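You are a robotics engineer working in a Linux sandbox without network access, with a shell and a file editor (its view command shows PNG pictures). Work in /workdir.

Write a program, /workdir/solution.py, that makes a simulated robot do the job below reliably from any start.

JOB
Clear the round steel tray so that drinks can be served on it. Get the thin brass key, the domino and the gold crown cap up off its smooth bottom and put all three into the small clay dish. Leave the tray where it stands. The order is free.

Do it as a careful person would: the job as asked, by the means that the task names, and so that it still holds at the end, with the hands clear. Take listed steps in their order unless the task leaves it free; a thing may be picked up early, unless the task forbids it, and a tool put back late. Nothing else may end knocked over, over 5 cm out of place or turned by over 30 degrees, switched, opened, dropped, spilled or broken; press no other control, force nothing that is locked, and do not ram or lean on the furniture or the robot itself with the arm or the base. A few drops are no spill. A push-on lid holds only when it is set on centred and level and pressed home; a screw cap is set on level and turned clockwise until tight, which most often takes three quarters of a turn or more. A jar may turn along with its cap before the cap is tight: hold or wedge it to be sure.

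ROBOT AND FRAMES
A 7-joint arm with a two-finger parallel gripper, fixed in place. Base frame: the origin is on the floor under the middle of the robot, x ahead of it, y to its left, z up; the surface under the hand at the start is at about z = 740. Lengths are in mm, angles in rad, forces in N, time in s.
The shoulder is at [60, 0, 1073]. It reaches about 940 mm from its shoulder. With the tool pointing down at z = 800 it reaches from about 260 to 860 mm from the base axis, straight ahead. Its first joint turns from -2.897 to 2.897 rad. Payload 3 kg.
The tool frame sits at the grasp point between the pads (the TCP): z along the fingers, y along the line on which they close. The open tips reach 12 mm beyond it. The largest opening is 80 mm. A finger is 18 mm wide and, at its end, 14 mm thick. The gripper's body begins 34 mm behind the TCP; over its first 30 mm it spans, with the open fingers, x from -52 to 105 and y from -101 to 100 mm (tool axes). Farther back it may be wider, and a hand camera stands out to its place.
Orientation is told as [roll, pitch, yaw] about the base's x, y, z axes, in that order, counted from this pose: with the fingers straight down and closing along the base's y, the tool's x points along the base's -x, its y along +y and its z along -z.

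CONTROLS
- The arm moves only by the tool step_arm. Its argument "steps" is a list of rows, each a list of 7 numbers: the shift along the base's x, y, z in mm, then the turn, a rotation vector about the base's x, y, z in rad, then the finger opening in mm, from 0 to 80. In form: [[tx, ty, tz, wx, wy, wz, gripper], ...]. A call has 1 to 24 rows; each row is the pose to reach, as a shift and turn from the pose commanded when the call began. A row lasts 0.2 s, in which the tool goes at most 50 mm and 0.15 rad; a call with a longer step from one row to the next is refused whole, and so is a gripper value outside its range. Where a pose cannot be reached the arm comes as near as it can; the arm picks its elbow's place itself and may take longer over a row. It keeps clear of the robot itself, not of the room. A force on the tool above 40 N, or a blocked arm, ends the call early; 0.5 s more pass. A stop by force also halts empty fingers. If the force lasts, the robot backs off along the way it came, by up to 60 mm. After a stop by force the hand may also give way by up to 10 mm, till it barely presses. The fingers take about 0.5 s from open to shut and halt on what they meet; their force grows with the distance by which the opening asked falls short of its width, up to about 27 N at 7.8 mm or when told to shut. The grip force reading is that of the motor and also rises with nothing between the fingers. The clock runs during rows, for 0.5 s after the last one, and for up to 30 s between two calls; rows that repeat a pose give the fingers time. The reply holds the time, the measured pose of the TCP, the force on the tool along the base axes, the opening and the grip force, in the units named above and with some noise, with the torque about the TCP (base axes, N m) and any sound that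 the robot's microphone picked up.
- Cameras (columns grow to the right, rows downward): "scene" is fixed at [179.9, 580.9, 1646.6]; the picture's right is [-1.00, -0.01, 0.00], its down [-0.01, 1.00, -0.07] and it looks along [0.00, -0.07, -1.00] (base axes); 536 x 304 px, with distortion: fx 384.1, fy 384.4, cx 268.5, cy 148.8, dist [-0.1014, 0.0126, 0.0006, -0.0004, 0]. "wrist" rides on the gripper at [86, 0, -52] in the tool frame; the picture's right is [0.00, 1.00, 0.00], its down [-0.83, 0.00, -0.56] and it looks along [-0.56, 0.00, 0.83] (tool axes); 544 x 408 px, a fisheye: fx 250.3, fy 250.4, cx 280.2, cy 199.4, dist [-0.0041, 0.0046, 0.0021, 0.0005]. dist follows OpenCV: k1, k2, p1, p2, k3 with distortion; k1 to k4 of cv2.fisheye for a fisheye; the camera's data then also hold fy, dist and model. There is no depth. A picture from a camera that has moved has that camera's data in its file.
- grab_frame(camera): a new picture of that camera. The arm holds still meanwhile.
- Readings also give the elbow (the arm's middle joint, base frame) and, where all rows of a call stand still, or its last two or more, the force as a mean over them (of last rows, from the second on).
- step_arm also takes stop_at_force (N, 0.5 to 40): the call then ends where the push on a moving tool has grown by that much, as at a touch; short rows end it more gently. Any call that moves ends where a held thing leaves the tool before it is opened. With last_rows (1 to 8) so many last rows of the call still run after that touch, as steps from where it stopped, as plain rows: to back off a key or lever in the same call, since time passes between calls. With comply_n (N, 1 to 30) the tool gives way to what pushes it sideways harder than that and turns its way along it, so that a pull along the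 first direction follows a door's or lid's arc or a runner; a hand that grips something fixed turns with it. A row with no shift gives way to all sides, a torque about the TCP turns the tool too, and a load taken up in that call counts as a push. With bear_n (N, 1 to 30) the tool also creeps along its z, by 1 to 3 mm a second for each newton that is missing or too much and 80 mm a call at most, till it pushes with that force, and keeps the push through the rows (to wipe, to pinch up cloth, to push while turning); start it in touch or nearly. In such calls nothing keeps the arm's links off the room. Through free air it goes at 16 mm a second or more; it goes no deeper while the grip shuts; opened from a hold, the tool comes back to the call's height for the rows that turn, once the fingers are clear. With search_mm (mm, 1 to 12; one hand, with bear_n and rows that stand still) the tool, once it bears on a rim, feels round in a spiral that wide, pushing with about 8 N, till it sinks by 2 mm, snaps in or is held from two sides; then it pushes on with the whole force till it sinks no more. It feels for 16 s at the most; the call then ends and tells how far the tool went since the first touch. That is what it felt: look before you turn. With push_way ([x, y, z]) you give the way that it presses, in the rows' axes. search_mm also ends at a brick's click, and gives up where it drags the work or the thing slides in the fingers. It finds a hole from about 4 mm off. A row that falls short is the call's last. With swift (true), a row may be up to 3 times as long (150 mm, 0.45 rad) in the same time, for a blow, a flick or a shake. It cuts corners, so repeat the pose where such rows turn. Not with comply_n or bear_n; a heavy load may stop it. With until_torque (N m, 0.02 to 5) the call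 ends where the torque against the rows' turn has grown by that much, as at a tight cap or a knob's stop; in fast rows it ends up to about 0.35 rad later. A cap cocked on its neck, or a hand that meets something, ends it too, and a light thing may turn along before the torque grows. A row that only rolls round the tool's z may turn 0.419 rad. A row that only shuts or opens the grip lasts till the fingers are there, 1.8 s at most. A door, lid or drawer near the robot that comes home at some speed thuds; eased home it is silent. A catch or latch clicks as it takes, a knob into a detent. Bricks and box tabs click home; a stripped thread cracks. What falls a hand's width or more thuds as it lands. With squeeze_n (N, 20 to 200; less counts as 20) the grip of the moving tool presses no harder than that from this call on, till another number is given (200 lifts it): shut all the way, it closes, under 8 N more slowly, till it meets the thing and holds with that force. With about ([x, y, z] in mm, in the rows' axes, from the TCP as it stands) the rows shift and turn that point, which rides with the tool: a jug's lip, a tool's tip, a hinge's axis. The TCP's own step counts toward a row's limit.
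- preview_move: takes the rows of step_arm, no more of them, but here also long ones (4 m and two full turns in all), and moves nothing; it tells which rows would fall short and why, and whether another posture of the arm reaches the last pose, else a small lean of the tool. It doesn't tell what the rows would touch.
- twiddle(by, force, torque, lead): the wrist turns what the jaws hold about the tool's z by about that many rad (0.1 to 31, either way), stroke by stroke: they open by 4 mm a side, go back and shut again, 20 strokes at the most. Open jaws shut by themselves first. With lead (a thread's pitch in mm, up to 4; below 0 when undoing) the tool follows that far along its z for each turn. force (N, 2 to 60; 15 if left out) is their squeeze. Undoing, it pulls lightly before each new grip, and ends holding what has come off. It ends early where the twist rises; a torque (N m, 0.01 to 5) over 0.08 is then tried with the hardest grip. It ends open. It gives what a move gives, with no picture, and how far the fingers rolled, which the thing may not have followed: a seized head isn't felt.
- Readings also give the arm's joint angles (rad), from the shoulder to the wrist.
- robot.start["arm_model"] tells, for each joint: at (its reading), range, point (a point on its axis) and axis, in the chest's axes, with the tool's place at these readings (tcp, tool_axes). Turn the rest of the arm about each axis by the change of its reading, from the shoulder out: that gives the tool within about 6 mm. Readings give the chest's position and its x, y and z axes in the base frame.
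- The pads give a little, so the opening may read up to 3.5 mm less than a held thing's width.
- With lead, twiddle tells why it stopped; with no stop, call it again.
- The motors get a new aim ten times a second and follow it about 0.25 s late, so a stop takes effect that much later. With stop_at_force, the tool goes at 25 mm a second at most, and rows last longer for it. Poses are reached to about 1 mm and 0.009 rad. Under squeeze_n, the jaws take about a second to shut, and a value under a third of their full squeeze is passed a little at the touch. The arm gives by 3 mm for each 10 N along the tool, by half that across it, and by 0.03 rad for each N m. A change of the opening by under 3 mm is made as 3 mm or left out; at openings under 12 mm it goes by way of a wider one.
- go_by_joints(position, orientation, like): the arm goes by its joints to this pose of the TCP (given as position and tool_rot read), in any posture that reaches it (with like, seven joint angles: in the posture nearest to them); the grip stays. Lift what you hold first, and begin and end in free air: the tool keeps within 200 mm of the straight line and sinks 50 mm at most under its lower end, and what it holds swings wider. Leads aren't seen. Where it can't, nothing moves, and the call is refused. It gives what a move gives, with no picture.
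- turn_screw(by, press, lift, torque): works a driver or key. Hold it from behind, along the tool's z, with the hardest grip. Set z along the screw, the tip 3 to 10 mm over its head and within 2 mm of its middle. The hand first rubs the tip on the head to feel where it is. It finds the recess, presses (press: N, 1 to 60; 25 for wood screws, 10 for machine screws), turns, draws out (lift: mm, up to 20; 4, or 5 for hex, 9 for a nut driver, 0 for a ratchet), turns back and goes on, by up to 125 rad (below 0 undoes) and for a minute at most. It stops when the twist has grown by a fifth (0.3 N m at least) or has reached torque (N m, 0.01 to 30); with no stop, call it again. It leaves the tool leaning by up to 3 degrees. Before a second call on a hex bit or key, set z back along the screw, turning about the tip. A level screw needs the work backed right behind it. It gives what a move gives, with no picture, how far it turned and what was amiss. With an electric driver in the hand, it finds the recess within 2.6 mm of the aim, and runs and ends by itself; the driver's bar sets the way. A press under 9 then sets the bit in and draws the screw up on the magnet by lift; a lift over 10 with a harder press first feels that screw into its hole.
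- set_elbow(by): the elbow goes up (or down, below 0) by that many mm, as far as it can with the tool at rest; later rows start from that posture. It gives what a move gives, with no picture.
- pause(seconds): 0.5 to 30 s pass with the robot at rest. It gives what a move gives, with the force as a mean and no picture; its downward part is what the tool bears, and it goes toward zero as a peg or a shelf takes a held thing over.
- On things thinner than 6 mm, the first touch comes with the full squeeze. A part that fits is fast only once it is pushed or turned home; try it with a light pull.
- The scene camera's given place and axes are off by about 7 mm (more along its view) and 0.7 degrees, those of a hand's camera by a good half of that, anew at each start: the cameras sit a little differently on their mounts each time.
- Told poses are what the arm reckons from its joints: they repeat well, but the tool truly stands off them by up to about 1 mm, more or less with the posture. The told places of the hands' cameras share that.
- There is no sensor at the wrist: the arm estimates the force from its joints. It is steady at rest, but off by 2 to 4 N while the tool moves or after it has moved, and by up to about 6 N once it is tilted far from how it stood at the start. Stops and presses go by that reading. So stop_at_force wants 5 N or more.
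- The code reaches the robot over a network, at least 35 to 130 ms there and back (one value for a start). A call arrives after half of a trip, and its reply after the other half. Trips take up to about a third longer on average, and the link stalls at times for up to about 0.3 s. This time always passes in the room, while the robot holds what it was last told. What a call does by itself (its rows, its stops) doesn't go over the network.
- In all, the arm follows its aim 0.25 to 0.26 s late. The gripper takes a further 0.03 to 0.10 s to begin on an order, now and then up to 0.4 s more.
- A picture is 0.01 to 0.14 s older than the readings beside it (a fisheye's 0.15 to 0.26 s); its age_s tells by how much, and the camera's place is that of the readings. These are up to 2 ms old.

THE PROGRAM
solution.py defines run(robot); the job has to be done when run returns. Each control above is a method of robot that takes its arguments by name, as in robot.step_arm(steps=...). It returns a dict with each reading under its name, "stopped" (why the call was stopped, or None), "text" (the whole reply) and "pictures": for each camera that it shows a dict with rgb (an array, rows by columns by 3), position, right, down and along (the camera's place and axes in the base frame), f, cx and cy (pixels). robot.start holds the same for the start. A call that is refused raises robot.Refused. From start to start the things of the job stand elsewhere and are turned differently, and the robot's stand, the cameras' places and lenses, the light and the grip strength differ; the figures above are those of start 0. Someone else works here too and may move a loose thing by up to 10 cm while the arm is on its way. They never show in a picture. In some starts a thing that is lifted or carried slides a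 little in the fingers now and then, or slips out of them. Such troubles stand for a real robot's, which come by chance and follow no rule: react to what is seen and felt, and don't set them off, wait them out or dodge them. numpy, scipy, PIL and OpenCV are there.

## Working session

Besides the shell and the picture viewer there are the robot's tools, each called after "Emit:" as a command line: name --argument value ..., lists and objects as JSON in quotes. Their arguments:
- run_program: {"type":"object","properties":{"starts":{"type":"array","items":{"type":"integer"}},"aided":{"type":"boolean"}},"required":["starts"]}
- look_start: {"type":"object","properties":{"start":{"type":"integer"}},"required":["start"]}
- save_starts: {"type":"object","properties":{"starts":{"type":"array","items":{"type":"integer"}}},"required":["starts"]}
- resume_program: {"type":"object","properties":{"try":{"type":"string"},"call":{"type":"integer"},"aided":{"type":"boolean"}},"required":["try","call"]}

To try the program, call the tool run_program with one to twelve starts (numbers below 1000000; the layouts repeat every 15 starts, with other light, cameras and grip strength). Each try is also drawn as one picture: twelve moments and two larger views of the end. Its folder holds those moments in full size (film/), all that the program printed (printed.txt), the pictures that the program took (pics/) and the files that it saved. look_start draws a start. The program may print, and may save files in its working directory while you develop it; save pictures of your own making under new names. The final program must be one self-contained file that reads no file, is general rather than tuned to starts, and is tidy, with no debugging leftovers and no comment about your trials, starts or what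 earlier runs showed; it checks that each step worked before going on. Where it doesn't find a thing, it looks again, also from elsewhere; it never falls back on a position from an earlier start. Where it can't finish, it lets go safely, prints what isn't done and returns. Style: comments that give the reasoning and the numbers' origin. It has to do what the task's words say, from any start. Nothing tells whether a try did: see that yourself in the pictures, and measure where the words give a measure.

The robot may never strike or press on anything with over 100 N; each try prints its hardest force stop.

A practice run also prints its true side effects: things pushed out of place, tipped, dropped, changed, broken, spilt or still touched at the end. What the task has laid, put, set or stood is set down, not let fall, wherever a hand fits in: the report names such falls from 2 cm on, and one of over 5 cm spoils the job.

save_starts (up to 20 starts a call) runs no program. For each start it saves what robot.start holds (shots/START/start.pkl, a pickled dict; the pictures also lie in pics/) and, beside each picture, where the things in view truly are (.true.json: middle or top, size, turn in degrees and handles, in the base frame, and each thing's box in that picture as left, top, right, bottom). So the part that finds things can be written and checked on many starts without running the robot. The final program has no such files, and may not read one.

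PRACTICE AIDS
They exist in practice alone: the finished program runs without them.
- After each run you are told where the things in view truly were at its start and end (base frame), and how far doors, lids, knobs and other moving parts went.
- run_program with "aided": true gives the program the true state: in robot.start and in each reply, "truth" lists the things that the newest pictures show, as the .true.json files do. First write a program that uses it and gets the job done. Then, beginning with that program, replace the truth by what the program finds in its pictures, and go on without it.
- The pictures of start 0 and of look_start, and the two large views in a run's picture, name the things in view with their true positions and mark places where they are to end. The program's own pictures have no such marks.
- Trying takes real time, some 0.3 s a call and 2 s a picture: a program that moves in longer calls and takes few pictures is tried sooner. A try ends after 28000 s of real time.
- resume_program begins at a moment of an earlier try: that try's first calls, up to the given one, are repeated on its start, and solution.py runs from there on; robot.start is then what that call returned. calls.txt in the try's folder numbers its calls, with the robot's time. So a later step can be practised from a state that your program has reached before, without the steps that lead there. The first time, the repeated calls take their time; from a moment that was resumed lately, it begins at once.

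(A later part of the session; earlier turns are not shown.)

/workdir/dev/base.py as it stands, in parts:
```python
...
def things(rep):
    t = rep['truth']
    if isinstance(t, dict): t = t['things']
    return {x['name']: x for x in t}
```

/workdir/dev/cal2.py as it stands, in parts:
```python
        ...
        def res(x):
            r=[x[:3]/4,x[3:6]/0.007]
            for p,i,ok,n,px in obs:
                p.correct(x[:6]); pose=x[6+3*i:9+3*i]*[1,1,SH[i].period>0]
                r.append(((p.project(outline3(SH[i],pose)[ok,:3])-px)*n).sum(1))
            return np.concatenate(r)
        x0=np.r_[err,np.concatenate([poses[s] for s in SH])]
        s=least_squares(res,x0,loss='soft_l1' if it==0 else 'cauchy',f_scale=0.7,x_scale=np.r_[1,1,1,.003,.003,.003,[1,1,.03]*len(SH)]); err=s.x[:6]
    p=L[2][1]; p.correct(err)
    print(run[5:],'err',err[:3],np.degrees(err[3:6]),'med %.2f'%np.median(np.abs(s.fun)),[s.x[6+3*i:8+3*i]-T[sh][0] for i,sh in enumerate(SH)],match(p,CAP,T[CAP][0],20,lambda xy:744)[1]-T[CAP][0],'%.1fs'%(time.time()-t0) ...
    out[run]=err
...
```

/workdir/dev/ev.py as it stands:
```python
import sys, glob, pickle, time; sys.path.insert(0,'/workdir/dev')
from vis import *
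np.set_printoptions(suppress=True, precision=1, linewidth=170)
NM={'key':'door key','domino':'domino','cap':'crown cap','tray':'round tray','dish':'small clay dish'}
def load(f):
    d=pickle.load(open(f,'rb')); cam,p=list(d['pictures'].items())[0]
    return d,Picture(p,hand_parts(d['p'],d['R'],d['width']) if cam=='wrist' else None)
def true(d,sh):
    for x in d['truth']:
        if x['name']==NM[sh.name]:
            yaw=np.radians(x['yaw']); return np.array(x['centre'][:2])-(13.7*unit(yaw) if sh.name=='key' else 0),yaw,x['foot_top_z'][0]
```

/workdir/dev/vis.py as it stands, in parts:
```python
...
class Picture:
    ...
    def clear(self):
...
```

```bash
cd /workdir; sed -e 's/^SH=.*/SH=[TRAY] if sys.argv[1]=="t" else [TRAY,DOMINO,KEY]; W=float(sys.argv[2])/' -e 's#r=\[x\[:3\]/4,x\[3:6\]/0.007\]#r=[W*x[:3]/4,W*x[3:6]/0.007]#' -e 's#r.append(((p.project(outline3(SH\[i\],pose)\[ok,:3\])-px)\*n).sum(1))#r.append(0.7*np.arcsinh(((p.project(outline3(SH[i],pose)[ok,:3])-px)*n).sum(1)/0.7))#' -e "s/loss='soft_l1' if it==0 else 'cauchy',f_scale=0.7,//" -e "s#match(p,CAP,T\[CAP\]\[0\],20,lambda xy:744)\[1\]-T\[CAP\]\[0\]#[match(p,q,T[q][0],20,lambda xy:744)[1]-T[q][0] for q in (DOMINO,KEY,CAP)]#" -e 's/enumerate(SH)\],/enumerate(SH[:1])],/' dev/cal2.py > dev/cal3.py; python3 dev/cal3.py t 2 | sed 's/array//g'; echo; python3 dev/cal3.py a 2 | sed 's/array//g'
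```

```text
005_start13 err [-3.5  5.9  3.9] [-0.6 -0.4  0.2] med 0.36 [([-0.2, -0.4])] [([-0.3,  0. ]), ([-0.5, -1.2]), ([-0.5,  0. ])] 0.8s
006_start10 err [1.  3.3 4.5] [-0.2  0.1 -0. ] med 0.32 [([-0. , -0.1])] [([-0.2,  0.2]), ([-0.5, -1.1]), ([-1.1, -0.3])] 0.8s
006_start16 err [ 1.1 -0.1 -3.7] [ 0.4  0.  -0. ] med 0.41 [([-1.2, -1. ])] [([-0.5,  0.5]), ([-0.8, -1.3]), ([-1. ,  0.5])] 0.7s
006_start17 err [-7.4  9.6  9.9] [0.1 0.2 0.3] med 0.55 [([-8.2,  7.3])] [([-10.9,  -4. ]), ([-8.7, -7.7]), ([-8.1, -3.5])] 0.9s
006_start19 err [ 0.9  1.2 -8. ] [-0.  -0.1  0. ] med 0.28 [([ 0.6, -0.2])] [([0.3, 0.5]), ([-0.5, -1.3]), ([0.2, 0. ])] 0.7s
006_start21 err [-0.1 -3.   1.6] [ 0.2 -0.2  0.1] med 0.33 [([1.9, 1.3])] [([1.5, 2.7]), ([0.5, 1.1]), ([1.8, 2.3])] 0.7s
006_start26 err [-0.1  0.3  2.7] [-0.1 -0.1  0. ] med 0.27 [([ 1.1, -0.7])] [([0.6, 0. ]), ([ 0.2, -1.1]), ([-0.2, -0.2])] 0.7s
010_start31 err [ 1.1 -1.9 -6.5] [-0.   0.1 -0.1] med 0.33 [([0.7, 1.3])] [([1. , 1.9]), ([0.7, 0.5]), ([ 0.6, -0.5])] 0.8s
010_start34 err [-0.5  1.1  1.2] [-0.4 -0.1  0.1] med 0.31 [([1.4, 0.7])] [([0.3, 1.4]), ([0.8, 0.6]), ([0.6, 2. ])] 0.7s
010_start35 err [ 5.7 -3.7 -4.6] [ 0.2  0.1 -0.1] med 0.35 [([ 0.7, -0. ])] [([0.5, 1.1]), ([ 0.8, -0.2]), ([0.5, 0.6])] 0.8s
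010_start37 err [ 0.8 -0.9 -3.3] [-0.   0.4 -0.1] med 0.26 [([-0.3, -0.6])] [([-0.9,  0.2]), ([ 0.2, -1.1]), ([-0.6,  0.3])] 0.7s

005_start13 err [-3.6  5.9  4. ] [-0.6 -0.5  0.2] med 0.45 [([-0.1, -0.5])] [([-0.3, -0.2]), ([-0.3, -1.2]), ([-0.2,  0. ])] 3.6s
006_start10 err [1.2 2.9 4.5] [-0.1  0.1  0.1] med 0.33 [([ 0.1, -0.1])] [([0. , 0.3]), ([-0.2, -0.8]), ([-0.9,  0.3])] 3.6s
006_start16 err [ 0.7  0.2 -3.4] [ 0.3 -0.1 -0. ] med 0.55 [([-1.2, -0.9])] [([-0.5,  0.3]), ([-0.8, -1.3]), ([-1.1,  0.3])] 3.6s
006_start17 err [ 0.9  3.4 12.7] [-0.2  0.1 -0. ] med 0.31 [([0.3, 0.2])] [([-0.9,  0.4]), ([ 0.4, -0.7]), ([0.1, 0.9])] 3.6s
006_start19 err [ 0.5  0.4 -8.1] [ 0.1 -0.2  0. ] med 0.34 [([ 0.6, -0.1])] [([0.2, 1. ]), ([-0.7, -1. ]), ([0.2, 0.5])] 3.5s
006_start21 err [-0.7 -2.9  1.7] [ 0.3 -0.3 -0. ] med 0.38 [([1.8, 1.1])] [([1.2, 2.4]), ([0. , 0.8]), ([1.7, 2.1])] 3.3s
006_start26 err [-0.2  0.3  2.8] [-0.2 -0.1  0. ] med 0.34 [([ 1.1, -0.7])] [([0.6, 0. ]), ([ 0.2, -1.1]), ([-0.2, -0.2])] 3.2s
010_start31 err [ 0.8 -2.3 -6.6] [ 0.1  0.  -0.1] med 0.45 [([0.7, 1.2])] [([1. , 2.2]), ([0.7, 0.7]), ([0.6, 2.4])] 3.3s
010_start34 err [-0.2  1.9  1.6] [-0.5 -0.2  0.2] med 0.37 [([1.5, 0.4])] [([0.5, 0.8]), ([1.1, 0.2]), ([0.8, 1.7])] 3.4s
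010_start35 err [ 5.7 -3.2 -4.4] [ 0.1  0.  -0. ] med 0.42 [([ 0.7, -0.3])] [([0.5, 0.6]), ([ 0.8, -0.5]), ([0.2, 0.2])] 3.8s
010_start37 err [ 0.6 -0.8 -3.2] [-0.1  0.3 -0.1] med 0.36 [([-0.3, -0.6])] [([-0.9,  0.2]), ([ 0. , -1.1]), ([-0.6,  0.3])] 3.8s
```

Create /workdir/dev/main.py:
```python
"""Clear the steel tray: put the key, the domino and the crown cap into the clay dish.

The scene camera shows roughly where the tray and the dish stand. The wrist camera,
calibrated on the tray's two circles, does the rest: things are found by their outlines,
since the tray mirrors the room and colour alone would mislead. Each thing is pinched with
the hand upright and the fingertips on the surface, carried low and set down by touch.
What lies too far off or too tight for that is first drawn clear under a fingertip.

Lengths are in mm and angles in rad. A pose is [x, y, z, yaw, pitch] of the TCP; a positive
pitch leans the fingers toward the camera's side. Sizes and profiles were measured on the
things themselves; those of the hand come from the robot's description and its pictures.
"""
from dataclasses import dataclass, replace
from itertools import product

import cv2
import numpy as np
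from scipy.optimize import least_squares
from scipy.spatial.transform import Rotation

TABLE = 740                 # from the task; every descent ends by touch
TRAY_FLOOR, DISH_FLOOR = TABLE + 4, TABLE + 6
FLANGE = TABLE + 41         # middle of the tray's broad, sloping brim
# Walls as (radii, heights over the table), taken at their tightest.
TRAY_WALL = ((90, 113, 143, 151), (4, 37, 46, 46))
DISH_WALL = ((55, 58, 70), (6, 35, 35))
# A carried thing passes 8 mm over each rim, so one that slips has little way to fall.
OVER_TRAY, OVER_DISH = TABLE + 54, TABLE + 43

DOWN = np.diag([-1.0, 1.0, -1.0])       # the tool's axes at zero yaw and pitch
CAMERA = np.array([86, 0, -52])         # the wrist camera in the tool frame
# Yaws are counted from the bearing off the shoulder and stay within the last joint's
# 166 degrees. The camera then looks back from beyond the hand, with the least glare.
TURNS = np.radians(np.arange(160, -81, -15))
BEST_TURN = np.radians(150)
SPARE_REACH = 14            # nearer to full stretch the arm no longer holds its path
LEAST_GAP = 2               # about the error of a calibrated sighting

# Share of an outline that has to show as an edge.
SURE, FAINT = 0.3, 0.15


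class Trouble(Exception):
    """A step did not work; the caller looks again and decides anew."""


# ---------------------------------------------------------------- geometry

def unit(angle):
    return np.stack([np.cos(angle), np.sin(angle)], axis=-1)


def turned(points, angle):
    c, s = np.cos(angle), np.sin(angle)
    x, y = points[..., 0], points[..., 1]
    return np.stack([c * x - s * y, s * x + c * y], axis=-1)


def distance(a, b):
    return np.linalg.norm(a[..., :2] - b[..., :2], axis=-1)


def grid(xs, ys, zs):
    return np.array(np.meshgrid(xs, ys, zs), float).reshape(3, -1).T


def up(height):
    return np.array([0, 0, height, 0, 0])


def tool_axes(pose):
    return Rotation.from_euler('yz', [pose[4], pose[3]]).as_matrix() @ DOWN


def in_room(points, pose):
    return pose[:3] + points @ tool_axes(pose).T


def resting_pose(points, spot, xy, z, yaw, pitch):
    """The pose that has the tool's `spot` over xy and the lowest of its `points` at z."""
    axes = tool_axes([0, 0, 0, yaw, pitch])
    return np.array([*(xy - axes[:2] @ spot), z - (points @ axes[2]).min(), yaw, pitch])


def wall_gap(points, middle, wall):
    """The least distance from the points to a round wall, counted solid down to the table."""
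    radii = np.arange(wall[0][0], wall[0][-1] + 1)
    above = points[:, 2:] - TABLE - np.interp(radii, *wall)
    return np.hypot(distance(points, middle)[:, None] - radii, np.maximum(above, 0)).min()


# The underside of the gripper's body, its shoulders, the block behind it and the camera.
BODY = np.vstack([grid([-14, 14], np.linspace(-90, 90, 19), [-34]),
                  grid([-24, 24], np.linspace(-101, 101, 19), [-43]),
                  grid([-52, -36], [-22, 0, 22], [-46]),
                  grid([67, 86, 105], [-18, 0, 18], [-34])])
TIPS = np.array([0, 0, 12])


def fingers(opening):
    """Points on the fingers, which are 18 wide and thicken from 14 to 25 toward the hand."""
    levels = ((12, (0, 7, 14)), (2, (0, 14)), (-8, (17,)), (-18, (25,)))
    return np.vstack([grid([-9, 0, 9], np.outer([-1, 1], opening / 2 + np.array(out)).ravel(), [z])
                      for z, out in levels])


# ---------------------------------------------------------------- the things

def circle(radius, count, x=0.0):
    """An outline: rows of x, y and the direction across the edge."""
    angle = np.arange(count) * 2 * np.pi / count
    return np.c_[unit(angle) * radius + [x, 0], angle]


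def rounded_box(a, b, corner):
    rows = [(x, b, np.pi / 2) for x in np.linspace(corner - a, a - corner, int(a - corner))]
    rows += [(a, y, 0) for y in np.linspace(corner - b, b - corner, int(b - corner))]
    inset = corner * (1 - np.sqrt(0.5))
    rows += [(a - inset, side * (b - inset), side * np.pi / 4) for side in (-1, 1)]
    return np.vstack([rows, np.array(rows) * [-1, -1, 1]])


def ramp(value, low, high):
    return np.clip((value - low) / (high - low), 0, 1)


# Colours go by ratios of the channels, which light and shade change little.
def goldness(rgb):
    log = np.log(rgb + 10)
    return ramp(2 * log[..., 1] - log[..., 0] - log[..., 2], 0.08, 0.28)


def whiteness(rgb):
    return ramp(rgb[..., 2] / (rgb[..., 0] + 10), 0.35, 0.55) * ramp(rgb[..., 2], 35, 70)


def redness(rgb):
    return ramp(np.log((rgb[..., 0] + 10) / (rgb[..., 1] + 10)), 0.3, 0.5)


@dataclass(frozen=True, eq=False)
class Shape:
    """One way in which a thing can lie."""
    name: str
    outlines: tuple         # pairs of a height over the support and the outline there
    period: int = 0         # degrees after which it looks the same; 0 if it is round
    colour: object = None
    spot: float = 0         # radius of the patch that has this colour
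    box: tuple = None       # back end, front end, half width and height
    grips: tuple = ()       # pairs of the hand's yaw against the thing and the width there


# The key's origin is the middle of its bow, the only part with sides square enough to pinch.
KEY_OUTLINE = np.vstack([rounded_box(11.2, 11.3, 5), circle(2.9, 14, -4.1),
                         grid([15, 20, 25, 30], [-4, 4], [np.pi / 2])])
CAP_GRIPS = tuple((yaw, 33) for yaw in np.arange(24) * np.pi / 12)
KEY = Shape('key', ((2.4, KEY_OUTLINE),), 360, goldness, 10,
            (-11.5, 38, 11.5, 2.4), ((0, 22.5), (np.pi, 22.5)))
DOMINO = Shape('domino', ((10, rounded_box(22, 11, 1.5)),), 180, whiteness, 10,
               (-22, 22, 11, 10), ((0, 22), (np.pi, 22), (np.pi / 2, 44), (-np.pi / 2, 44)))
DOMINO_ON_EDGE = Shape('domino', ((22, rounded_box(22, 5, 1.5)),), 180, whiteness, 4,
                       (-22, 22, 5, 22), ((0, 10), (np.pi, 10)))
CAP = Shape('crown cap', ((6, circle(15, 48)),), 0, goldness, 13, (-16.5, 16.5, 16.5, 8), CAP_GRIPS)
CAP_UPTURNED = replace(CAP, outlines=((8, circle(16.3, 48)),))
THINGS = {'key': (KEY,), 'domino': (DOMINO, DOMINO_ON_EDGE), 'crown cap': (CAP, CAP_UPTURNED)}

TRAY = Shape('tray', ((4.5, circle(96.8, 120)), (44.6, circle(149, 120))))
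DISH = Shape('dish', ((34, np.vstack([circle(69, 90), circle(64, 90)])),), 0, redness, 55)


@dataclass(frozen=True, eq=False)
class Sighting:
    shape: Shape
    xy: np.ndarray
    z: float                # height of what it lies on
    yaw: float = 0
    score: float = 0

    def footprint(self):
        back, front, half, _ = self.shape.box
        flat = grid(np.linspace(back, front, 7), [-half, 0, half], [0])
        flat = flat if self.shape.period else circle(half, 16)
        return np.c_[self.xy + turned(flat, self.yaw), np.full(len(flat), self.z)]

    def middle(self):
        return self.footprint()[:, :2].mean(axis=0)

    def gap(self, points):
        """The least distance from the points to this thing; below 0 inside it."""
        back, front, half, height = self.shape.box
        local = turned(points[:, :2] - self.xy, -self.yaw)
        if self.shape.period:
            out = np.abs(local - [(back + front) / 2, 0]) - [(front - back) / 2, half]
            beside = np.linalg.norm(np.maximum(out, 0), axis=1) + np.minimum(out.max(axis=1), 0)
        else:
            beside = np.linalg.norm(local, axis=1) - half
        above = points[:, 2] - self.z - height
        return np.where(above > 0, np.maximum(beside, above), beside).min()


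# ---------------------------------------------------------------- seeing

class Picture:
    """A camera's picture. `hand` lists polygons in the room that hide what is behind them."""

    def __init__(self, data, hand=(), error=np.zeros(6)):
        self.data, self.hand = data, hand
        self.rgb = np.asarray(data['rgb'], np.float32)
        self.correct(error)

    def correct(self, error):
        """Allow for the mount's error: a shift and a turn in the camera's own axes."""
        told = np.array([self.data[axis] for axis in ('right', 'down', 'along')], float)
        self.position = self.data['position'] + error[:3] @ told
        self.axes = Rotation.from_rotvec(error[3:]).as_matrix() @ told

    def project(self, points):
        """Pixels of points in the room, by OpenCV's two lens models."""
        x, y, z = np.moveaxis((points - self.position) @ self.axes.T, -1, 0)
        data, k = self.data, self.data['dist']
        if data.get('model') == 'fisheye':
            off_axis = np.hypot(x, y) + 1e-9
            angle = np.arctan2(off_axis, z)
            scale = angle * np.polyval([*k[::-1], 1], angle ** 2) / off_axis
            u, v = x * scale, y * scale
        else:
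            x, y = x / np.maximum(z, 1), y / np.maximum(z, 1)
            r2 = np.minimum(x * x + y * y, 2)   # the polynomial folds back far outside the frame
            scale = np.polyval([k[4], k[1], k[0], 1], r2)
            u = x * scale + 2 * k[2] * x * y + k[3] * (r2 + 2 * x * x)
            v = y * scale + k[2] * (r2 + 2 * y * y) + 2 * k[3] * x * y
        return np.stack([data['cx'] + data['f'] * u, data['cy'] + data['fy'] * v], axis=-1)

    def aim(self):
        """Where the line of sight meets the table."""
        return (self.position + self.axes[2] * (TABLE - self.position[2]) / self.axes[2, 2])[:2]

    def open_part(self):
        """A mask without the hand and the black corners outside a fisheye's image circle."""
        mask = np.ones(self.rgb.shape[:2], np.uint8)
        if self.data.get('model') == 'fisheye':
            v, u = np.indices(mask.shape)
            mask[np.hypot(u - self.data['cx'], v - self.data['cy']) > mask.shape[1] / 2] = 0
        for part in self.hand:
            cv2.fillPoly(mask, [self.project(part).round().astype(np.int32)], 0)
        return cv2.erode(mask, np.ones((7, 7), np.uint8), borderValue=0)

    def sample(self, pixels):
        """The colours at these pixels, and which of them are in plain view."""
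        pixels = pixels.astype(np.float32)
        rgb = cv2.remap(self.rgb, pixels, None, cv2.INTER_LINEAR, borderMode=cv2.BORDER_REPLICATE)
        return rgb, cv2.remap(self.open_part(), pixels, None, cv2.INTER_NEAREST) > 0


def hand_in_view(pose, opening):
    """The gripper's body and fingers as the wrist camera sees them."""
    across = np.linspace(-110, 110, 23)
    body = np.vstack([grid([19], across, [-34]), grid([45], -across, [-80])])
    finger = np.array([(9, 14, 13), (9, -1, 13), (-9, -1, 13), (-10, -1, -8), (-11, 4, -34),
                       (11, 28, -34), (10, 26, -16)]) + [0, opening / 2, 0]
    return [in_room(part, pose) for part in (body, finger, finger * [1, -1, 1])]


def edge_field(rgb, seen):
    """Edges as vectors at twice their angle, so it doesn't matter which side is the darker.

    Each is scaled by the strongest edge close by plus the grain: a dim edge in the shade
    counts nearly as much as one in the sun.
    """
    log = np.log(cv2.GaussianBlur(rgb, (0, 0), 1.0) + 25)
    slope = cv2.Sobel(log, cv2.CV_32F, 1, 0) + 1j * cv2.Sobel(log, cv2.CV_32F, 0, 1)
    field = (slope * slope).sum(axis=2) * seen
    strength = np.abs(field)
    grain = 4 * np.median(strength[seen]) + 1e-3
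    field /= cv2.dilate(strength, np.ones((5, 5), np.uint8)) + grain
    return cv2.GaussianBlur(np.dstack([field.real, field.imag]).astype(np.float32), (0, 0), 0.8)


def colour_weight(rgb, seen, shape, pixel):
    """For each place, how well the patch around it has the shape's colour."""
    size = 2 * int(shape.spot / pixel) + 1
    disc = cv2.getStructuringElement(cv2.MORPH_ELLIPSE, (size, size)).astype(np.float32)
    coloured = shape.colour(cv2.GaussianBlur(rgb, (0, 0), 1.5)) * seen
    share = cv2.filter2D(coloured, -1, disc) / (cv2.filter2D(seen.astype(np.float32), -1, disc) + 1)
    return ramp(share, 0.1, 0.45)       # pips, holes and glare take up to half of the patch


def outline_scores(field, outline, yaw):
    """How well the outline, given in pixels, lies on edges at each place of the field."""
    size = int(np.hypot(*outline[:, :2].T).max()) + 2
    kernel = np.zeros((2 * size + 1, 2 * size + 1, 2), np.float32)
    u, v = (turned(outline, yaw) + size).round().astype(int).T
    np.add.at(kernel, (v, u), unit(2 * (outline[:, 2] + yaw)) / len(outline))
    return sum(cv2.filter2D(field[..., i], -1, kernel[..., i], borderType=cv2.BORDER_CONSTANT)
               for i in (0, 1))


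def pose_scores(field, outline, poses):
    """The same for a list of places and yaws, between the pixels too."""
    yaw = poses[:, 2:]
    where = (poses[:, None, :2] + turned(outline, yaw)).astype(np.float32)
    edges = cv2.remap(field, where, None, cv2.INTER_LINEAR)
    return (edges * unit(2 * (outline[:, 2] + yaw))).sum(axis=2).mean(axis=1)


def match(picture, shape, middle, radius, z, allowed=None):
    """The best sighting of the shape within `radius` of `middle`, lying at the height z.

    The picture is redrawn as seen from straight above at each outline's height; there the
    outline has its true size and only shifts and turns.
    """
    size = max(np.hypot(*outline[:, :2].T).max() for _, outline in shape.outlines)
    away = np.linalg.norm(picture.position - [*middle, z])
    pixel = max(0.9 * away / picture.data['f'], 0.5, size / 90)     # about the camera's own
    half = int((radius + size) / pixel) + 4
    xy = middle + (np.dstack(np.indices((2 * half + 1,) * 2)[::-1]) - half) * pixel
    layers = []
    for height, outline in shape.outlines:
        plane = np.dstack([xy, np.full(xy.shape[:2], z + height)])
        rgb, seen = picture.sample(picture.project(plane))
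        if not seen.any():
            return Sighting(shape, middle, z)
        layers.append((edge_field(rgb, seen), outline / [pixel, pixel, 1]))
    weight = (distance(xy, middle) <= radius) / len(layers)
    if allowed:
        weight *= allowed(xy)
    if shape.colour:
        weight *= colour_weight(rgb, seen, shape, pixel)

    step = 6                # degrees; the ends of a thing are then a pixel or two off at most
    peaks = []
    for yaw in np.radians(np.arange(0, shape.period or 1, step)):
        scores = weight * sum(outline_scores(*layer, yaw) for layer in layers)
        v, u = np.unravel_index(scores.argmax(), scores.shape)
        peaks.append((scores[v, u], u, v, yaw))
    _, u, v, yaw = max(peaks)
    near = np.linspace(-1, 1, 13)
    poses = grid(u + 1.5 * near, v + 1.5 * near, yaw + np.radians(step * near) if shape.period else 0)
    scores = weight[v, u] * sum(pose_scores(*layer, poses) for layer in layers)
    best = poses[scores.argmax()]
    return Sighting(shape, middle + (best[:2] - half) * pixel, z, best[2], scores.max())


def best_of(sightings):
    return max(sightings, key=lambda sighting: sighting.score)


def mount_error(pictures, tray):
    """The wrist camera's error on its mount, from pictures of the tray from several poses.

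    Only the right error puts the tray's two circles on their edges in all of them at once.
    """
    rings = np.vstack([np.c_[outline[:, :2], np.full(len(outline), TABLE + height)]
                       for height, outline in TRAY.outlines])
    along = np.c_[turned(rings, np.pi / 2) / 100, np.zeros(len(rings))]

    def sightings(error):
        for picture in pictures:
            picture.correct(error)
        return [match(picture, TRAY, tray, 40, TABLE) for picture in pictures]

    def edge_points(picture, xy):
        """The steepest change within 2.5 px across each point of the circles."""
        points = rings + [*xy, 0]
        pixels = picture.project(points)
        across = turned(picture.project(points + along) - pixels, np.pi / 2)
        across /= np.linalg.norm(across, axis=1, keepdims=True)
        offsets = np.linspace(-3.25, 3.25, 27)
        rgb, seen = picture.sample(pixels[:, None] + offsets[:, None] * across[:, None])
        log = np.log(cv2.GaussianBlur(rgb, (13, 1), 3) + 25)
        change = np.linalg.norm(log[:, 6:] - log[:, :-6], axis=2)
        peak = change.argmax(axis=1)
        good = seen.all(axis=1) & (peak > 0) & (peak < 20) & (change.max(axis=1) > 0.06)
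        return rings[good], across[good], (pixels + offsets[peak + 3, None] * across)[good]

    def misfit(guess, edges):
        # The mount is off by about 4 mm and 0.007 rad; doubled, as the edges err together.
        misses = [2 * guess[:3] / 4, 2 * guess[3:6] / 0.007]
        for picture, (points, across, pixels) in zip(pictures, edges):
            picture.correct(guess[:6])
            miss = ((picture.project(points + [*guess[6:], 0]) - pixels) * across).sum(axis=1)
            misses.append(0.7 * np.arcsinh(miss / 0.7))     # reflections count for little
        return np.concatenate(misses)

    # An error along the view changes the circles' size, so it is scanned for first.
    error = max((np.array([0, 0, depth, 0, 0, 0.0]) for depth in range(-15, 16, 3)),
                key=lambda error: sum(seen.score for seen in sightings(error)))
    for _ in range(3):
        found = sightings(error)
        edges = [edge_points(picture, seen.xy) for picture, seen in zip(pictures, found)]
        error = least_squares(misfit, np.r_[error, found[-1].xy], x_scale='jac', args=(edges,)).x[:6]
    found = sightings(error)
    if any(seen.score < FAINT or distance(seen.xy, found[-1].xy) > 3 for seen in found):
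        raise Trouble('the views of the tray do not agree')
    return error


# ---------------------------------------------------------------- moving

class Arm:
    def __init__(self, robot):
        self.robot = robot
        start = robot.start
        joints = np.array(start['arm_model']['point'])
        self.shoulder = joints[1] + start['chest position']
        self.length = np.linalg.norm(joints[3] - joints[1]) + np.linalg.norm(joints[5] - joints[3])
        self.opening = start['width']
        # With the hand down, the first and the last joint tell how often the yaw has gone round.
        self.pose = np.array([0, 0, 0, start['joint angles'][0] - start['joint angles'][6], 0])
        self.note(start)

    def note(self, reply):
        self.width, self.stopped = reply['width'], reply.get('stopped')
        self.axes = Rotation.from_euler('xyz', reply['tool_rot']).as_matrix() @ DOWN
        pitch, _, yaw = Rotation.from_matrix(self.axes @ DOWN).as_euler('yxz')
        yaw += 2 * np.pi * np.round((self.pose[3] - yaw) / (2 * np.pi))
        self.pose = np.array([*reply['position'], yaw, pitch])

    def bearing(self, point):
        return np.arctan2(point[1] - self.shoulder[1], point[0] - self.shoulder[0])

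    def spare_reach(self, pose):
        """How much farther the arm could stretch. By the arm's model, the wrist's middle
        lies 207 behind the TCP and 88 beside the tool's axis."""
        axis = tool_axes(pose)[:, 2]
        wrist = pose[:3] - 207 * axis - self.shoulder
        return self.length - np.hypot(wrist @ axis, np.linalg.norm(np.cross(wrist, axis)) - 88)

    def path(self, goal, step=40):
        """Poses up to the goal on an arc round the shoulder, in rows of a permitted length."""
        ends = np.array([self.pose, goal])
        change = goal - self.pose
        count = int(max(np.linalg.norm(change[:3]) / step, np.abs(change[3:]).sum() / 0.14)) + 1
        bearings = [self.bearing(end) for end in ends]
        radii = distance(ends, self.shoulder)
        count = max(count, int(abs(bearings[1] - bearings[0]) * radii.max() / 40) + 1)
        poses = np.linspace(*ends, count + 1)
        poses[:, :2] = self.shoulder[:2] + (np.linspace(*radii, count + 1)[:, None]
                                            * unit(np.linspace(*bearings, count + 1)))
        return poses[1:]

    def rows(self, poses):
        return [np.r_[pose[:3] - self.pose[:3],
                      Rotation.from_matrix(tool_axes(pose) @ self.axes.T).as_rotvec(),
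                      np.clip(self.opening, 0, 80)].tolist() for pose in poses]

    def can_reach(self, goal, *further):
        """Ask the arm itself, which also knows its joints' ends."""
        way = self.path(goal)
        way = way[::-(len(way) // 16 + 1)][::-1]
        return 'would fall short' not in self.robot.preview_move(steps=self.rows([*way, *further]))

    def send(self, poses, **options):
        # The arm lags by 0.25 s and a picture by as much: two more rows let it settle.
        rows = self.rows(poses)
        self.note(self.robot.step_arm(steps=rows + rows[-1:] * 2, **options))

    def follow(self, poses):
        for first in range(0, len(poses), 18):
            part = poses[first:first + 18]
            self.send(part)
            if self.stopped:
                raise Trouble(self.stopped)
            miss = np.abs(self.pose - part[-1])
            if miss[:3].max() > 5 or miss[3:].max() > 0.05:
                raise Trouble('the arm fell short')

    def go(self, goal, step=40):
        self.follow(self.path(goal, step))

    def rise(self, tips):
        """Straight up, till the fingertips are at least that high."""
        lowest = in_room(fingers(self.width), self.pose)[:, 2].min()
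        if tips > lowest + 1:
            self.go(self.pose + up(tips - lowest), 15)

    def grip(self, opening):
        self.opening = opening
        self.send([self.pose])

    def touch(self, pose):
        """Sink till something bears the hand, 4 mm past the pose at most. Tells how far
        above the pose that was."""
        self.send(self.path(pose + up(14), 6)[-20:], stop_at_force=10)
        if not self.stopped:
            # 6 N is just over the error of the force; short rows keep the touch gentle.
            self.send(self.path(pose + up(-4), 2), stop_at_force=6)
        return self.pose[2] - pose[2]


# ---------------------------------------------------------------- the job

class Job:
    def __init__(self, robot):
        self.robot, self.arm = robot, Arm(robot)
        self.error = np.zeros(6)    # of the wrist camera's mount
        self.tray = self.dish = None
        self.lying = {}             # things last seen outside the dish
        self.placed = {}            # things last seen, or set down, in the dish
        self.confirmed = set()      # those of them that the last look at the dish showed
        self.lost_at = None         # where the hand was when a thing slipped out

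    # ---- looking

    def picture(self, camera='wrist'):
        data = self.robot.grab_frame(camera=camera)['pictures'][camera]
        if camera == 'scene':
            return Picture(data)
        return Picture(data, hand_in_view(self.arm.pose, self.arm.width), self.error)

    def view(self, xy, height=170, turn=150, pitch=22):
        """A picture with the wrist camera over xy, or as near to that as the arm gets.

        The camera looks 34 degrees off the fingers, so 22 degrees of pitch give a view from
        nearly straight above; from 170 mm it takes in the tray's whole bottom.
        """
        arm = self.arm
        for less_turn, share in product((0, 30, 60), (1, 0.4)):
            yaw = arm.bearing(xy) + np.radians(turn - less_turn)
            pose = resting_pose(CAMERA, CAMERA, xy, TABLE + height, yaw, np.radians(pitch * share))
            while arm.spare_reach(pose) < SPARE_REACH + 5 and distance(pose, arm.shoulder) > 400:
                pose[:2] -= 5 * unit(arm.bearing(pose))
            if arm.can_reach(pose):
                arm.go(pose)
                return self.picture()
        raise Trouble('no pose gives that view')

    def wide_pictures(self):
        """The scene as it is, then both cameras with the arm in one place after another."""
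        scene = self.picture('scene')
        yield scene
        for swing in (0, 0.6, -0.6, 1.2, -1.2):
            spot = self.arm.shoulder[:2] + 560 * unit(self.arm.bearing(scene.aim()) + swing)
            try:
                yield self.view(spot, 380, 100)
            except Trouble:
                continue
            yield self.picture('scene')

    def guesses(self, shape, last_seen):
        """Places where the tray or the dish may stand, the likeliest first."""
        if last_seen is not None:
            yield last_seen
        for picture in self.wide_pictures():
            # A wide picture is of use about as far out as the camera is high.
            found = match(picture, shape, picture.aim(), 0.8 * (picture.position[2] - TABLE), TABLE)
            if found.score > SURE:
                yield found.xy

    def calibrate(self):
        """Views that differ in height, yaw, pitch and place tell the mount's errors apart."""
        for guess in self.guesses(TRAY, None):
            aside = guess + 70 * unit(self.arm.bearing(guess) - np.pi / 2)
            try:
                pictures = [self.view(aside, 300, 60, 20), self.view(guess, 185, 70, 12), self.view(guess)]
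                self.error = mount_error(pictures, guess)
            except Trouble as trouble:
                print(f'Looking for the tray again: {trouble}.')
                continue
            self.tray = guess
            return
        raise Trouble('the tray was not found')

    def view_vessel(self, shape, last_seen, turn):
        """The place of the tray or the dish, and a picture from over its middle."""
        for xy in self.guesses(shape, last_seen):
            for _ in range(2):
                picture = self.view(xy, turn=turn)
                found = match(picture, shape, xy, 130, TABLE)     # it may be moved by 100
                if found.score < FAINT:
                    break
                if distance(found.xy, xy) < 30:
                    return found.xy, picture
                xy = found.xy
        raise Trouble(f'the {shape.name} was not found')

    def support(self, xy):
        """The height at which a thing lies with its middle at xy."""
        out = distance(xy, self.tray)
        return np.select([out < 105, out < 149, distance(xy, self.dish) < 64],
                         [TRAY_FLOOR, TABLE + np.interp(out, *TRAY_WALL), DISH_FLOOR], TABLE)

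    def find(self, picture, name, middle, radius, level=TRAY_FLOOR):
        """The best sighting of a thing around `middle`, on supports near that level."""
        def allowed(xy):
            return np.abs(self.support(xy) - level) < 10

        rough = best_of(match(picture, shape, middle, radius, level, allowed) for shape in THINGS[name])
        z = float(self.support(rough.xy))
        # The key and the cap are alike in colour: the place goes to what fits it best.
        found = best_of(match(picture, shape, rough.xy, 8, z)
                        for shapes in THINGS.values() for shape in shapes
                        if shape.colour is rough.shape.colour)
        return found if found.shape.name == name and rough.score > 0 else replace(rough, score=0)

    def missing(self):
        return [name for name in THINGS if name not in self.confirmed]

    def record(self, thing):
        name = thing.shape.name
        if distance(thing.xy, self.dish) < 60:
            self.placed[name] = thing
            self.confirmed.add(name)
            self.lying.pop(name, None)
        else:
            self.lying[name] = thing
            self.confirmed.discard(name)
            self.placed.pop(name, None)

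    def inspect_dish(self):
        """See what is in the dish; from other sides too, if glare or shade hides a thing."""
        self.confirmed = set()
        for turn in (150, 90, 30):
            self.dish, picture = self.view_vessel(DISH, self.dish, turn)
            for name in self.missing():
                thing = self.find(picture, name, self.dish, 52)
                if thing.score > SURE:
                    self.record(thing)
            if self.confirmed >= set(self.placed):
                return

    def inspect_tray(self):
        """See what is on the tray, with more looks as long as a thing is unaccounted for."""
        self.lying = {}
        for turn in (150, 90):
            self.tray, picture = self.view_vessel(TRAY, self.tray, turn)
            for level, radius in ((TRAY_FLOOR, 100), (FLANGE, 149)):
                for name in set(self.missing()) - set(self.lying):
                    thing = self.find(picture, name, self.tray, radius, level)
                    if thing.score > SURE:
                        self.record(thing)
            if set(self.lying) >= set(self.missing()):
                return

    def search(self):
        """Look over the table for a missing thing, till one shows twice at the same place."""
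        between = (self.tray + self.dish) / 2
        heading = np.arctan2(*(self.dish - self.tray)[::-1])
        spots = [between, self.dish, self.tray, *(between + 280 * unit(heading + np.arange(6) * np.pi / 3))]
        for spot in ([] if self.lost_at is None else [self.lost_at]) + spots:
            try:
                picture = self.view(spot, 250)
                for name, level in product(self.missing(), (TABLE, FLANGE)):
                    glimpse = self.find(picture, name, spot, 200, level)
                    if glimpse.score < (SURE + FAINT) / 2:
                        continue
                    thing = self.find(self.view(glimpse.xy, turn=120), name, glimpse.xy, 10, level)
                    if thing.score > SURE:
                        self.record(thing)
                        return
            except Trouble as trouble:
                print(f'Searching elsewhere: {trouble}.')
        raise Trouble('not found on the tray, in the dish or on the table')

    def still_there(self, thing):
        """Whether a last look, from just above, shows the thing where it was seen."""
        seen = match(self.picture(), thing.shape, thing.xy, 10, thing.z)
        period = np.radians(thing.shape.period or 360)
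        twist = abs((seen.yaw - thing.yaw + period / 2) % period - period / 2)
        return seen.score > FAINT and distance(seen.xy, thing.xy) < 4.5 and twist < 0.25

    # ---- planning

    def room(self, points, thing):
        """The least distance from the points to the walls and to the other things."""
        others = [other.gap(points) for name, other in self.lying.items() if name != thing.shape.name]
        return min(wall_gap(points, self.tray, TRAY_WALL), wall_gap(points, self.dish, DISH_WALL), *others)

    def grasps(self, thing, margin=0):
        """Upright grasps as (cost, pose, opening, width), the best first.

        A leaning hand would miss the key's thin edge and squeeze the cap's sloping skirt out.
        """
        bearing = self.arm.bearing(thing.xy)
        found = []
        for (grip_yaw, width), play in product(thing.shape.grips, (14, 9)):
            turn = (thing.yaw + grip_yaw - bearing - TURNS[-1]) % (2 * np.pi) + TURNS[-1]
            pose = resting_pose(TIPS, TIPS, thing.xy, thing.z, bearing + turn, 0)
            if turn > TURNS[0] + 0.2 or self.arm.spare_reach(pose) < SPARE_REACH + margin:
                continue
            finger_gap = self.room(in_room(fingers(width + play), pose), thing)
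            body_gap = self.room(in_room(BODY, pose), thing)
            if finger_gap >= LEAST_GAP + margin and body_gap >= LEAST_GAP:
                # Room comes first, then play round the thing, a good view and the narrow way.
                cost = (3 * max(0, 6 - finger_gap) + 3 * max(0, 6 - body_gap) - 0.5 * play
                        + 1.5 * abs(turn - BEST_TURN) + 0.2 * width)
                found.append((cost, pose, width + play, width))
        return sorted(found, key=lambda grasp: grasp[0])

    def drag_shifts(self, thing):
        """Free, straight shifts to where the thing can be grasped, the shortest first."""
        if thing.z > DISH_FLOOR:
            # From the brim it only has to pass the inner edge; then it slides down itself.
            yield (self.tray - thing.xy) * (1 - 100 / distance(thing.xy, self.tray))
            return
        least = min(self.room(thing.footprint(), thing), 3) - 0.5
        for length, heading in product(range(15, 136, 10), np.arange(24) * np.pi / 12):
            way = [replace(thing, xy=thing.xy + part * unit(heading))
                   for part in np.linspace(length, 0, length // 10 + 1, endpoint=False)]
            # It lags behind the finger by about 3 mm, hence that much more and a margin.
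            if (all(self.support(on.xy) == thing.z and self.room(on.footprint(), thing) >= least
                    for on in way) and self.grasps(way[0], margin=6)):
                yield (length + 3) * unit(heading)

    def drags(self, thing, shift):
        """Poses with the shut fingertips on the thing, as (cost, pose), the best first."""
        found = []
        for turn, pitch, back in product(TURNS, np.radians([0, 10, 20, 28, 36, 44]), (0, 5)):
            # Leaning, the hand reaches farther and touches with its tips' rear edge.
            edge = TIPS - [(9 if pitch else 0) - back, 0, 0]
            pose = resting_pose(fingers(0), edge, thing.xy, thing.z + thing.shape.box[3],
                                self.arm.bearing(thing.xy) + turn, pitch)
            way = [pose + [*(part * shift), 0, 0, 0] for part in (0, 0.5, 1)]
            reach = min(self.arm.spare_reach(on) for on in way)
            if reach < SPARE_REACH / 2:
                continue
            hand = np.vstack([BODY, fingers(0)])
            gap = min(self.room(in_room(hand, on), thing) for on in way[:1 if thing.z > DISH_FLOOR else 3])
            if gap > 0.5:
                found.append((3 * max(0, 6 - gap) + 0.5 * max(0, SPARE_REACH - reach) + 5 * pitch
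                              + abs(turn - BEST_TURN) + 0.5 * back, pose))
        return sorted(found, key=lambda drag: drag[0])

    def places(self, thing, grasp, opening):
        """Where to set the held thing down in the dish, as (cost, pose, thing), the best first.

        Three things fit side by side, with room for the fingers, if they lie like spokes.
        """
        held = (thing.footprint() - grasp[:3]) @ tool_axes(grasp)
        low_parts = np.vstack([held, fingers(opening)])
        spokes = [other.middle() - self.dish for other in self.placed.values()]
        found = []
        for turn, along, across in product(TURNS, range(-36, 37, 4), (0, -14, 14)):
            yaw = self.arm.bearing(self.dish) + turn
            xy = self.dish + turned(np.array([along, across]), yaw)
            poses = (resting_pose(low_parts, TIPS, xy, DISH_FLOOR, yaw, pitch)
                     for pitch in np.radians([0, 8, 16, 24, 32]))
            pose = next((pose for pose in poses if self.arm.spare_reach(pose) >= SPARE_REACH), None)
            if pose is None:
                continue
            points = in_room(low_parts, pose)
            wall = wall_gap(points, self.dish, DISH_WALL)
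            if wall < LEAST_GAP or self.room(in_room(BODY, pose), thing) < LEAST_GAP:
                continue
            laid = replace(thing, xy=xy, z=DISH_FLOOR, yaw=thing.yaw + yaw - grasp[3])
            spoke = laid.middle() - self.dish
            beside = min([other.gap(points) for other in self.placed.values()], default=3)
            # Spokes 120 degrees apart have a cosine of -0.5.
            uneven = sum(abs(0.5 + spoke @ other / (np.hypot(*spoke) * np.hypot(*other) + 1))
                         for other in spokes)
            cost = (3 * max(0, 7 - wall) + 2 * max(0, 3 - beside) + 8 * uneven - 0.4 * np.hypot(*spoke)
                    + 0.15 * abs(across) + 20 * pose[4] + abs(turn - BEST_TURN))
            found.append((cost, pose, laid))
        return sorted(found, key=lambda place: place[0])

    # ---- handling

    def hover(self, plans, thing, last_look):
        """Go 55 mm over the first plan that is in reach, which clears every rim."""
        for plan in plans[:12]:
            pose = plan[1]
            if self.arm.can_reach(pose + up(55), pose):
                self.arm.go(pose + up(55))
                if last_look and not self.still_there(thing):
                    raise Trouble(f'the {thing.shape.name} is not where it was seen')
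                return plan
        raise Trouble(f'the {thing.shape.name} is out of reach')

    def drag(self, thing, last_look):
        """Draw the thing to a better place: it sticks to the pads more than to what it lies on."""
        arm = self.arm
        for shift in self.drag_shifts(thing):
            plans = self.drags(thing, shift)
            if plans:
                break
        else:
            raise Trouble(f'there is no way to get at the {thing.shape.name}')
        arm.grip(0)
        _, pose = self.hover(plans, thing, last_look)
        if not -1.8 < arm.touch(pose) < 12:      # higher if it leans on a wall
            raise Trouble(f'the fingertips did not meet the {thing.shape.name}')
        # 2 mm into the arm's give press with some 7 N. The brim falls by 0.3 a millimetre;
        # sinking less than that, the fingertips never get down to it.
        sink = 0.2 * np.hypot(*shift) if thing.z > DISH_FLOOR else 0
        count = int(np.hypot(*shift) / 5) + 1
        pressed = arm.pose + up(-2)
        way = np.linspace(pressed, pressed + [*shift, -sink, 0, 0], min(count, 20) + 1)
        arm.send(way)
        if arm.stopped:
            raise Trouble(arm.stopped)
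        arm.rise(OVER_TRAY + 5)

    def check_hold(self, name, width):
        """The pads give, so the opening reads a little under the width; far off, the hold is bad."""
        if not -3 < self.arm.width - width < 2:
            raise Trouble(f'the {name} is not held (opening {self.arm.width:.1f} mm)')

    def carry(self, pose):
        """Take the held thing over its place, as low as the rims allow."""
        way = self.arm.path(pose, 25)
        # 195 mm from the tray's middle, the key's tip too has left the tray's rim.
        tips = np.interp(distance(way, self.tray), [195, 225], [OVER_TRAY, OVER_DISH])
        way[:, 2] = tips + np.linspace(TIPS[2], pose[2] - DISH_FLOOR, len(way) + 1)[1:]
        self.arm.follow(way)

    def bring_over_dish(self, thing, grasp, width):
        """Carry the thing to a free place in the dish, following the dish if it is moved."""
        for _ in range(3):
            plans = self.places(thing, grasp, width + 8)[:12]
            plan = next((plan for plan in plans if self.arm.can_reach(plan[1] + up(45), plan[1])), None)
            if plan is None:
                raise Trouble('no place in the dish is in reach')
            self.carry(plan[1])
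            dish = match(self.picture(), DISH, self.dish, 130, TABLE)
            if dish.score < FAINT:
                dish = match(self.picture('scene'), DISH, self.dish, 130, TABLE)
                if dish.score < SURE:
                    break
            elif distance(dish.xy, self.dish) < 5:
                return plan[1:]
            shift, self.dish = dish.xy - self.dish, dish.xy
            self.placed = {name: replace(other, xy=other.xy + shift) for name, other in self.placed.items()}
        raise Trouble('the dish is not where it was seen')

    def release(self, width):
        """Ease off first, or the opening pads would drag the dish or the tray along."""
        self.arm.go(self.arm.pose + up(1))
        self.arm.grip(width + 8)

    def transfer(self, thing, plans, last_look):
        """Pinch the thing up and set it down in the dish."""
        arm, name = self.arm, thing.shape.name
        arm.grip(plans[0][2])
        _, grasp, opening, width = self.hover(plans, thing, last_look)
        arm.grip(opening)
        if abs(arm.touch(grasp)) > 2:           # the key is only 2.4 thick
            raise Trouble(f'the fingers did not get down beside the {name}')
        arm.grip(0)
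        try:
            self.check_hold(name, width)
        except Trouble:
            arm.grip(opening)
            raise
        del self.lying[name]
        try:
            arm.rise(OVER_TRAY)
            self.check_hold(name, width)
            place, laid = self.bring_over_dish(thing, grasp, width)
            self.check_hold(name, width)
            if arm.touch(place) > 12:           # more than on top of another thing
                raise Trouble(f'the {name} did not get down into the dish')
            self.check_hold(name, width)
        except Trouble:
            self.give_up_hold(grasp)
            raise
        self.release(width)
        self.placed[name] = laid
        arm.rise(OVER_TRAY + 5)

    def give_up_hold(self, grasp):
        """Put back what the fingers still hold, or else note where it was lost."""
        arm = self.arm
        if arm.width > 1.5:
            arm.rise(OVER_TRAY)
            arm.go(np.r_[grasp[:2], OVER_TRAY + TIPS[2], grasp[3:]], 25)
            arm.touch(grasp)
            self.release(arm.width)
        else:
            self.lost_at = arm.pose[:2]

    def fetch_one(self):
        """Move a thing into the dish, or toward being grasped. Those that can be grasped as
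        they lie go first, which makes room for drawing the others clear."""
        choices = [(thing, self.grasps(thing)) for thing in self.lying.values()]
        thing, plans = min(choices, key=lambda choice: (self.failures(choice[0]), not choice[1],
                                                        list(THINGS).index(choice[0].shape.name)))
        # Seen in the same place after a failed try, it needs no last look from a worse angle.
        last_look = not self.failures(thing)
        try:
            if plans and self.failures(thing) < 2:
                self.transfer(thing, plans, last_look)
            else:
                self.drag(thing, last_look)
        except Trouble:
            self.failed.append(thing)
            raise

    def failures(self, thing):
        return sum(old.shape.name == thing.shape.name and distance(old.xy, thing.xy) < 4
                   for old in self.failed)

    def clear_tray(self):
        self.failed = []
        self.calibrate()
        self.inspect_dish()
        for _ in range(16):         # three rounds do it; the rest are for drags and slips
            self.inspect_tray()
            if not self.lying and self.missing():
                self.inspect_dish()
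                if self.missing():
                    self.search()
            if not self.missing():
                return
            if not self.lying:
                continue
            try:
                self.fetch_one()
            except Trouble as trouble:
                print(f'Looking again: {trouble}.')
                self.arm.rise(OVER_TRAY + 5)
            if set(self.placed) != self.confirmed:
                self.inspect_dish()
        raise Trouble('too many tries')

    def withdraw(self):
        """End with the hand empty and well clear of everything."""
        arm = self.arm
        if arm.opening == 0 and arm.width > 1.5:
            arm.touch(np.r_[arm.pose[:2], self.support(arm.pose[:2]) + TIPS[2], arm.pose[3:]])
            self.release(arm.width)
        arm.rise(TABLE + 150)


def run(robot):
    job = Job(robot)
    for step in (job.clear_tray, job.withdraw):
        try:
            step()
        except (Trouble, robot.Refused) as trouble:
            print(f'Stopped: {trouble}.')
    if job.missing():
        print('Not done, as not seen in the dish:', ', '.join(job.missing()) + '.')
    else:
        print('Done: the key, the domino and the crown cap lie in the dish.')
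```

```text
New file created successfully at /workdir/dev/main.py
```

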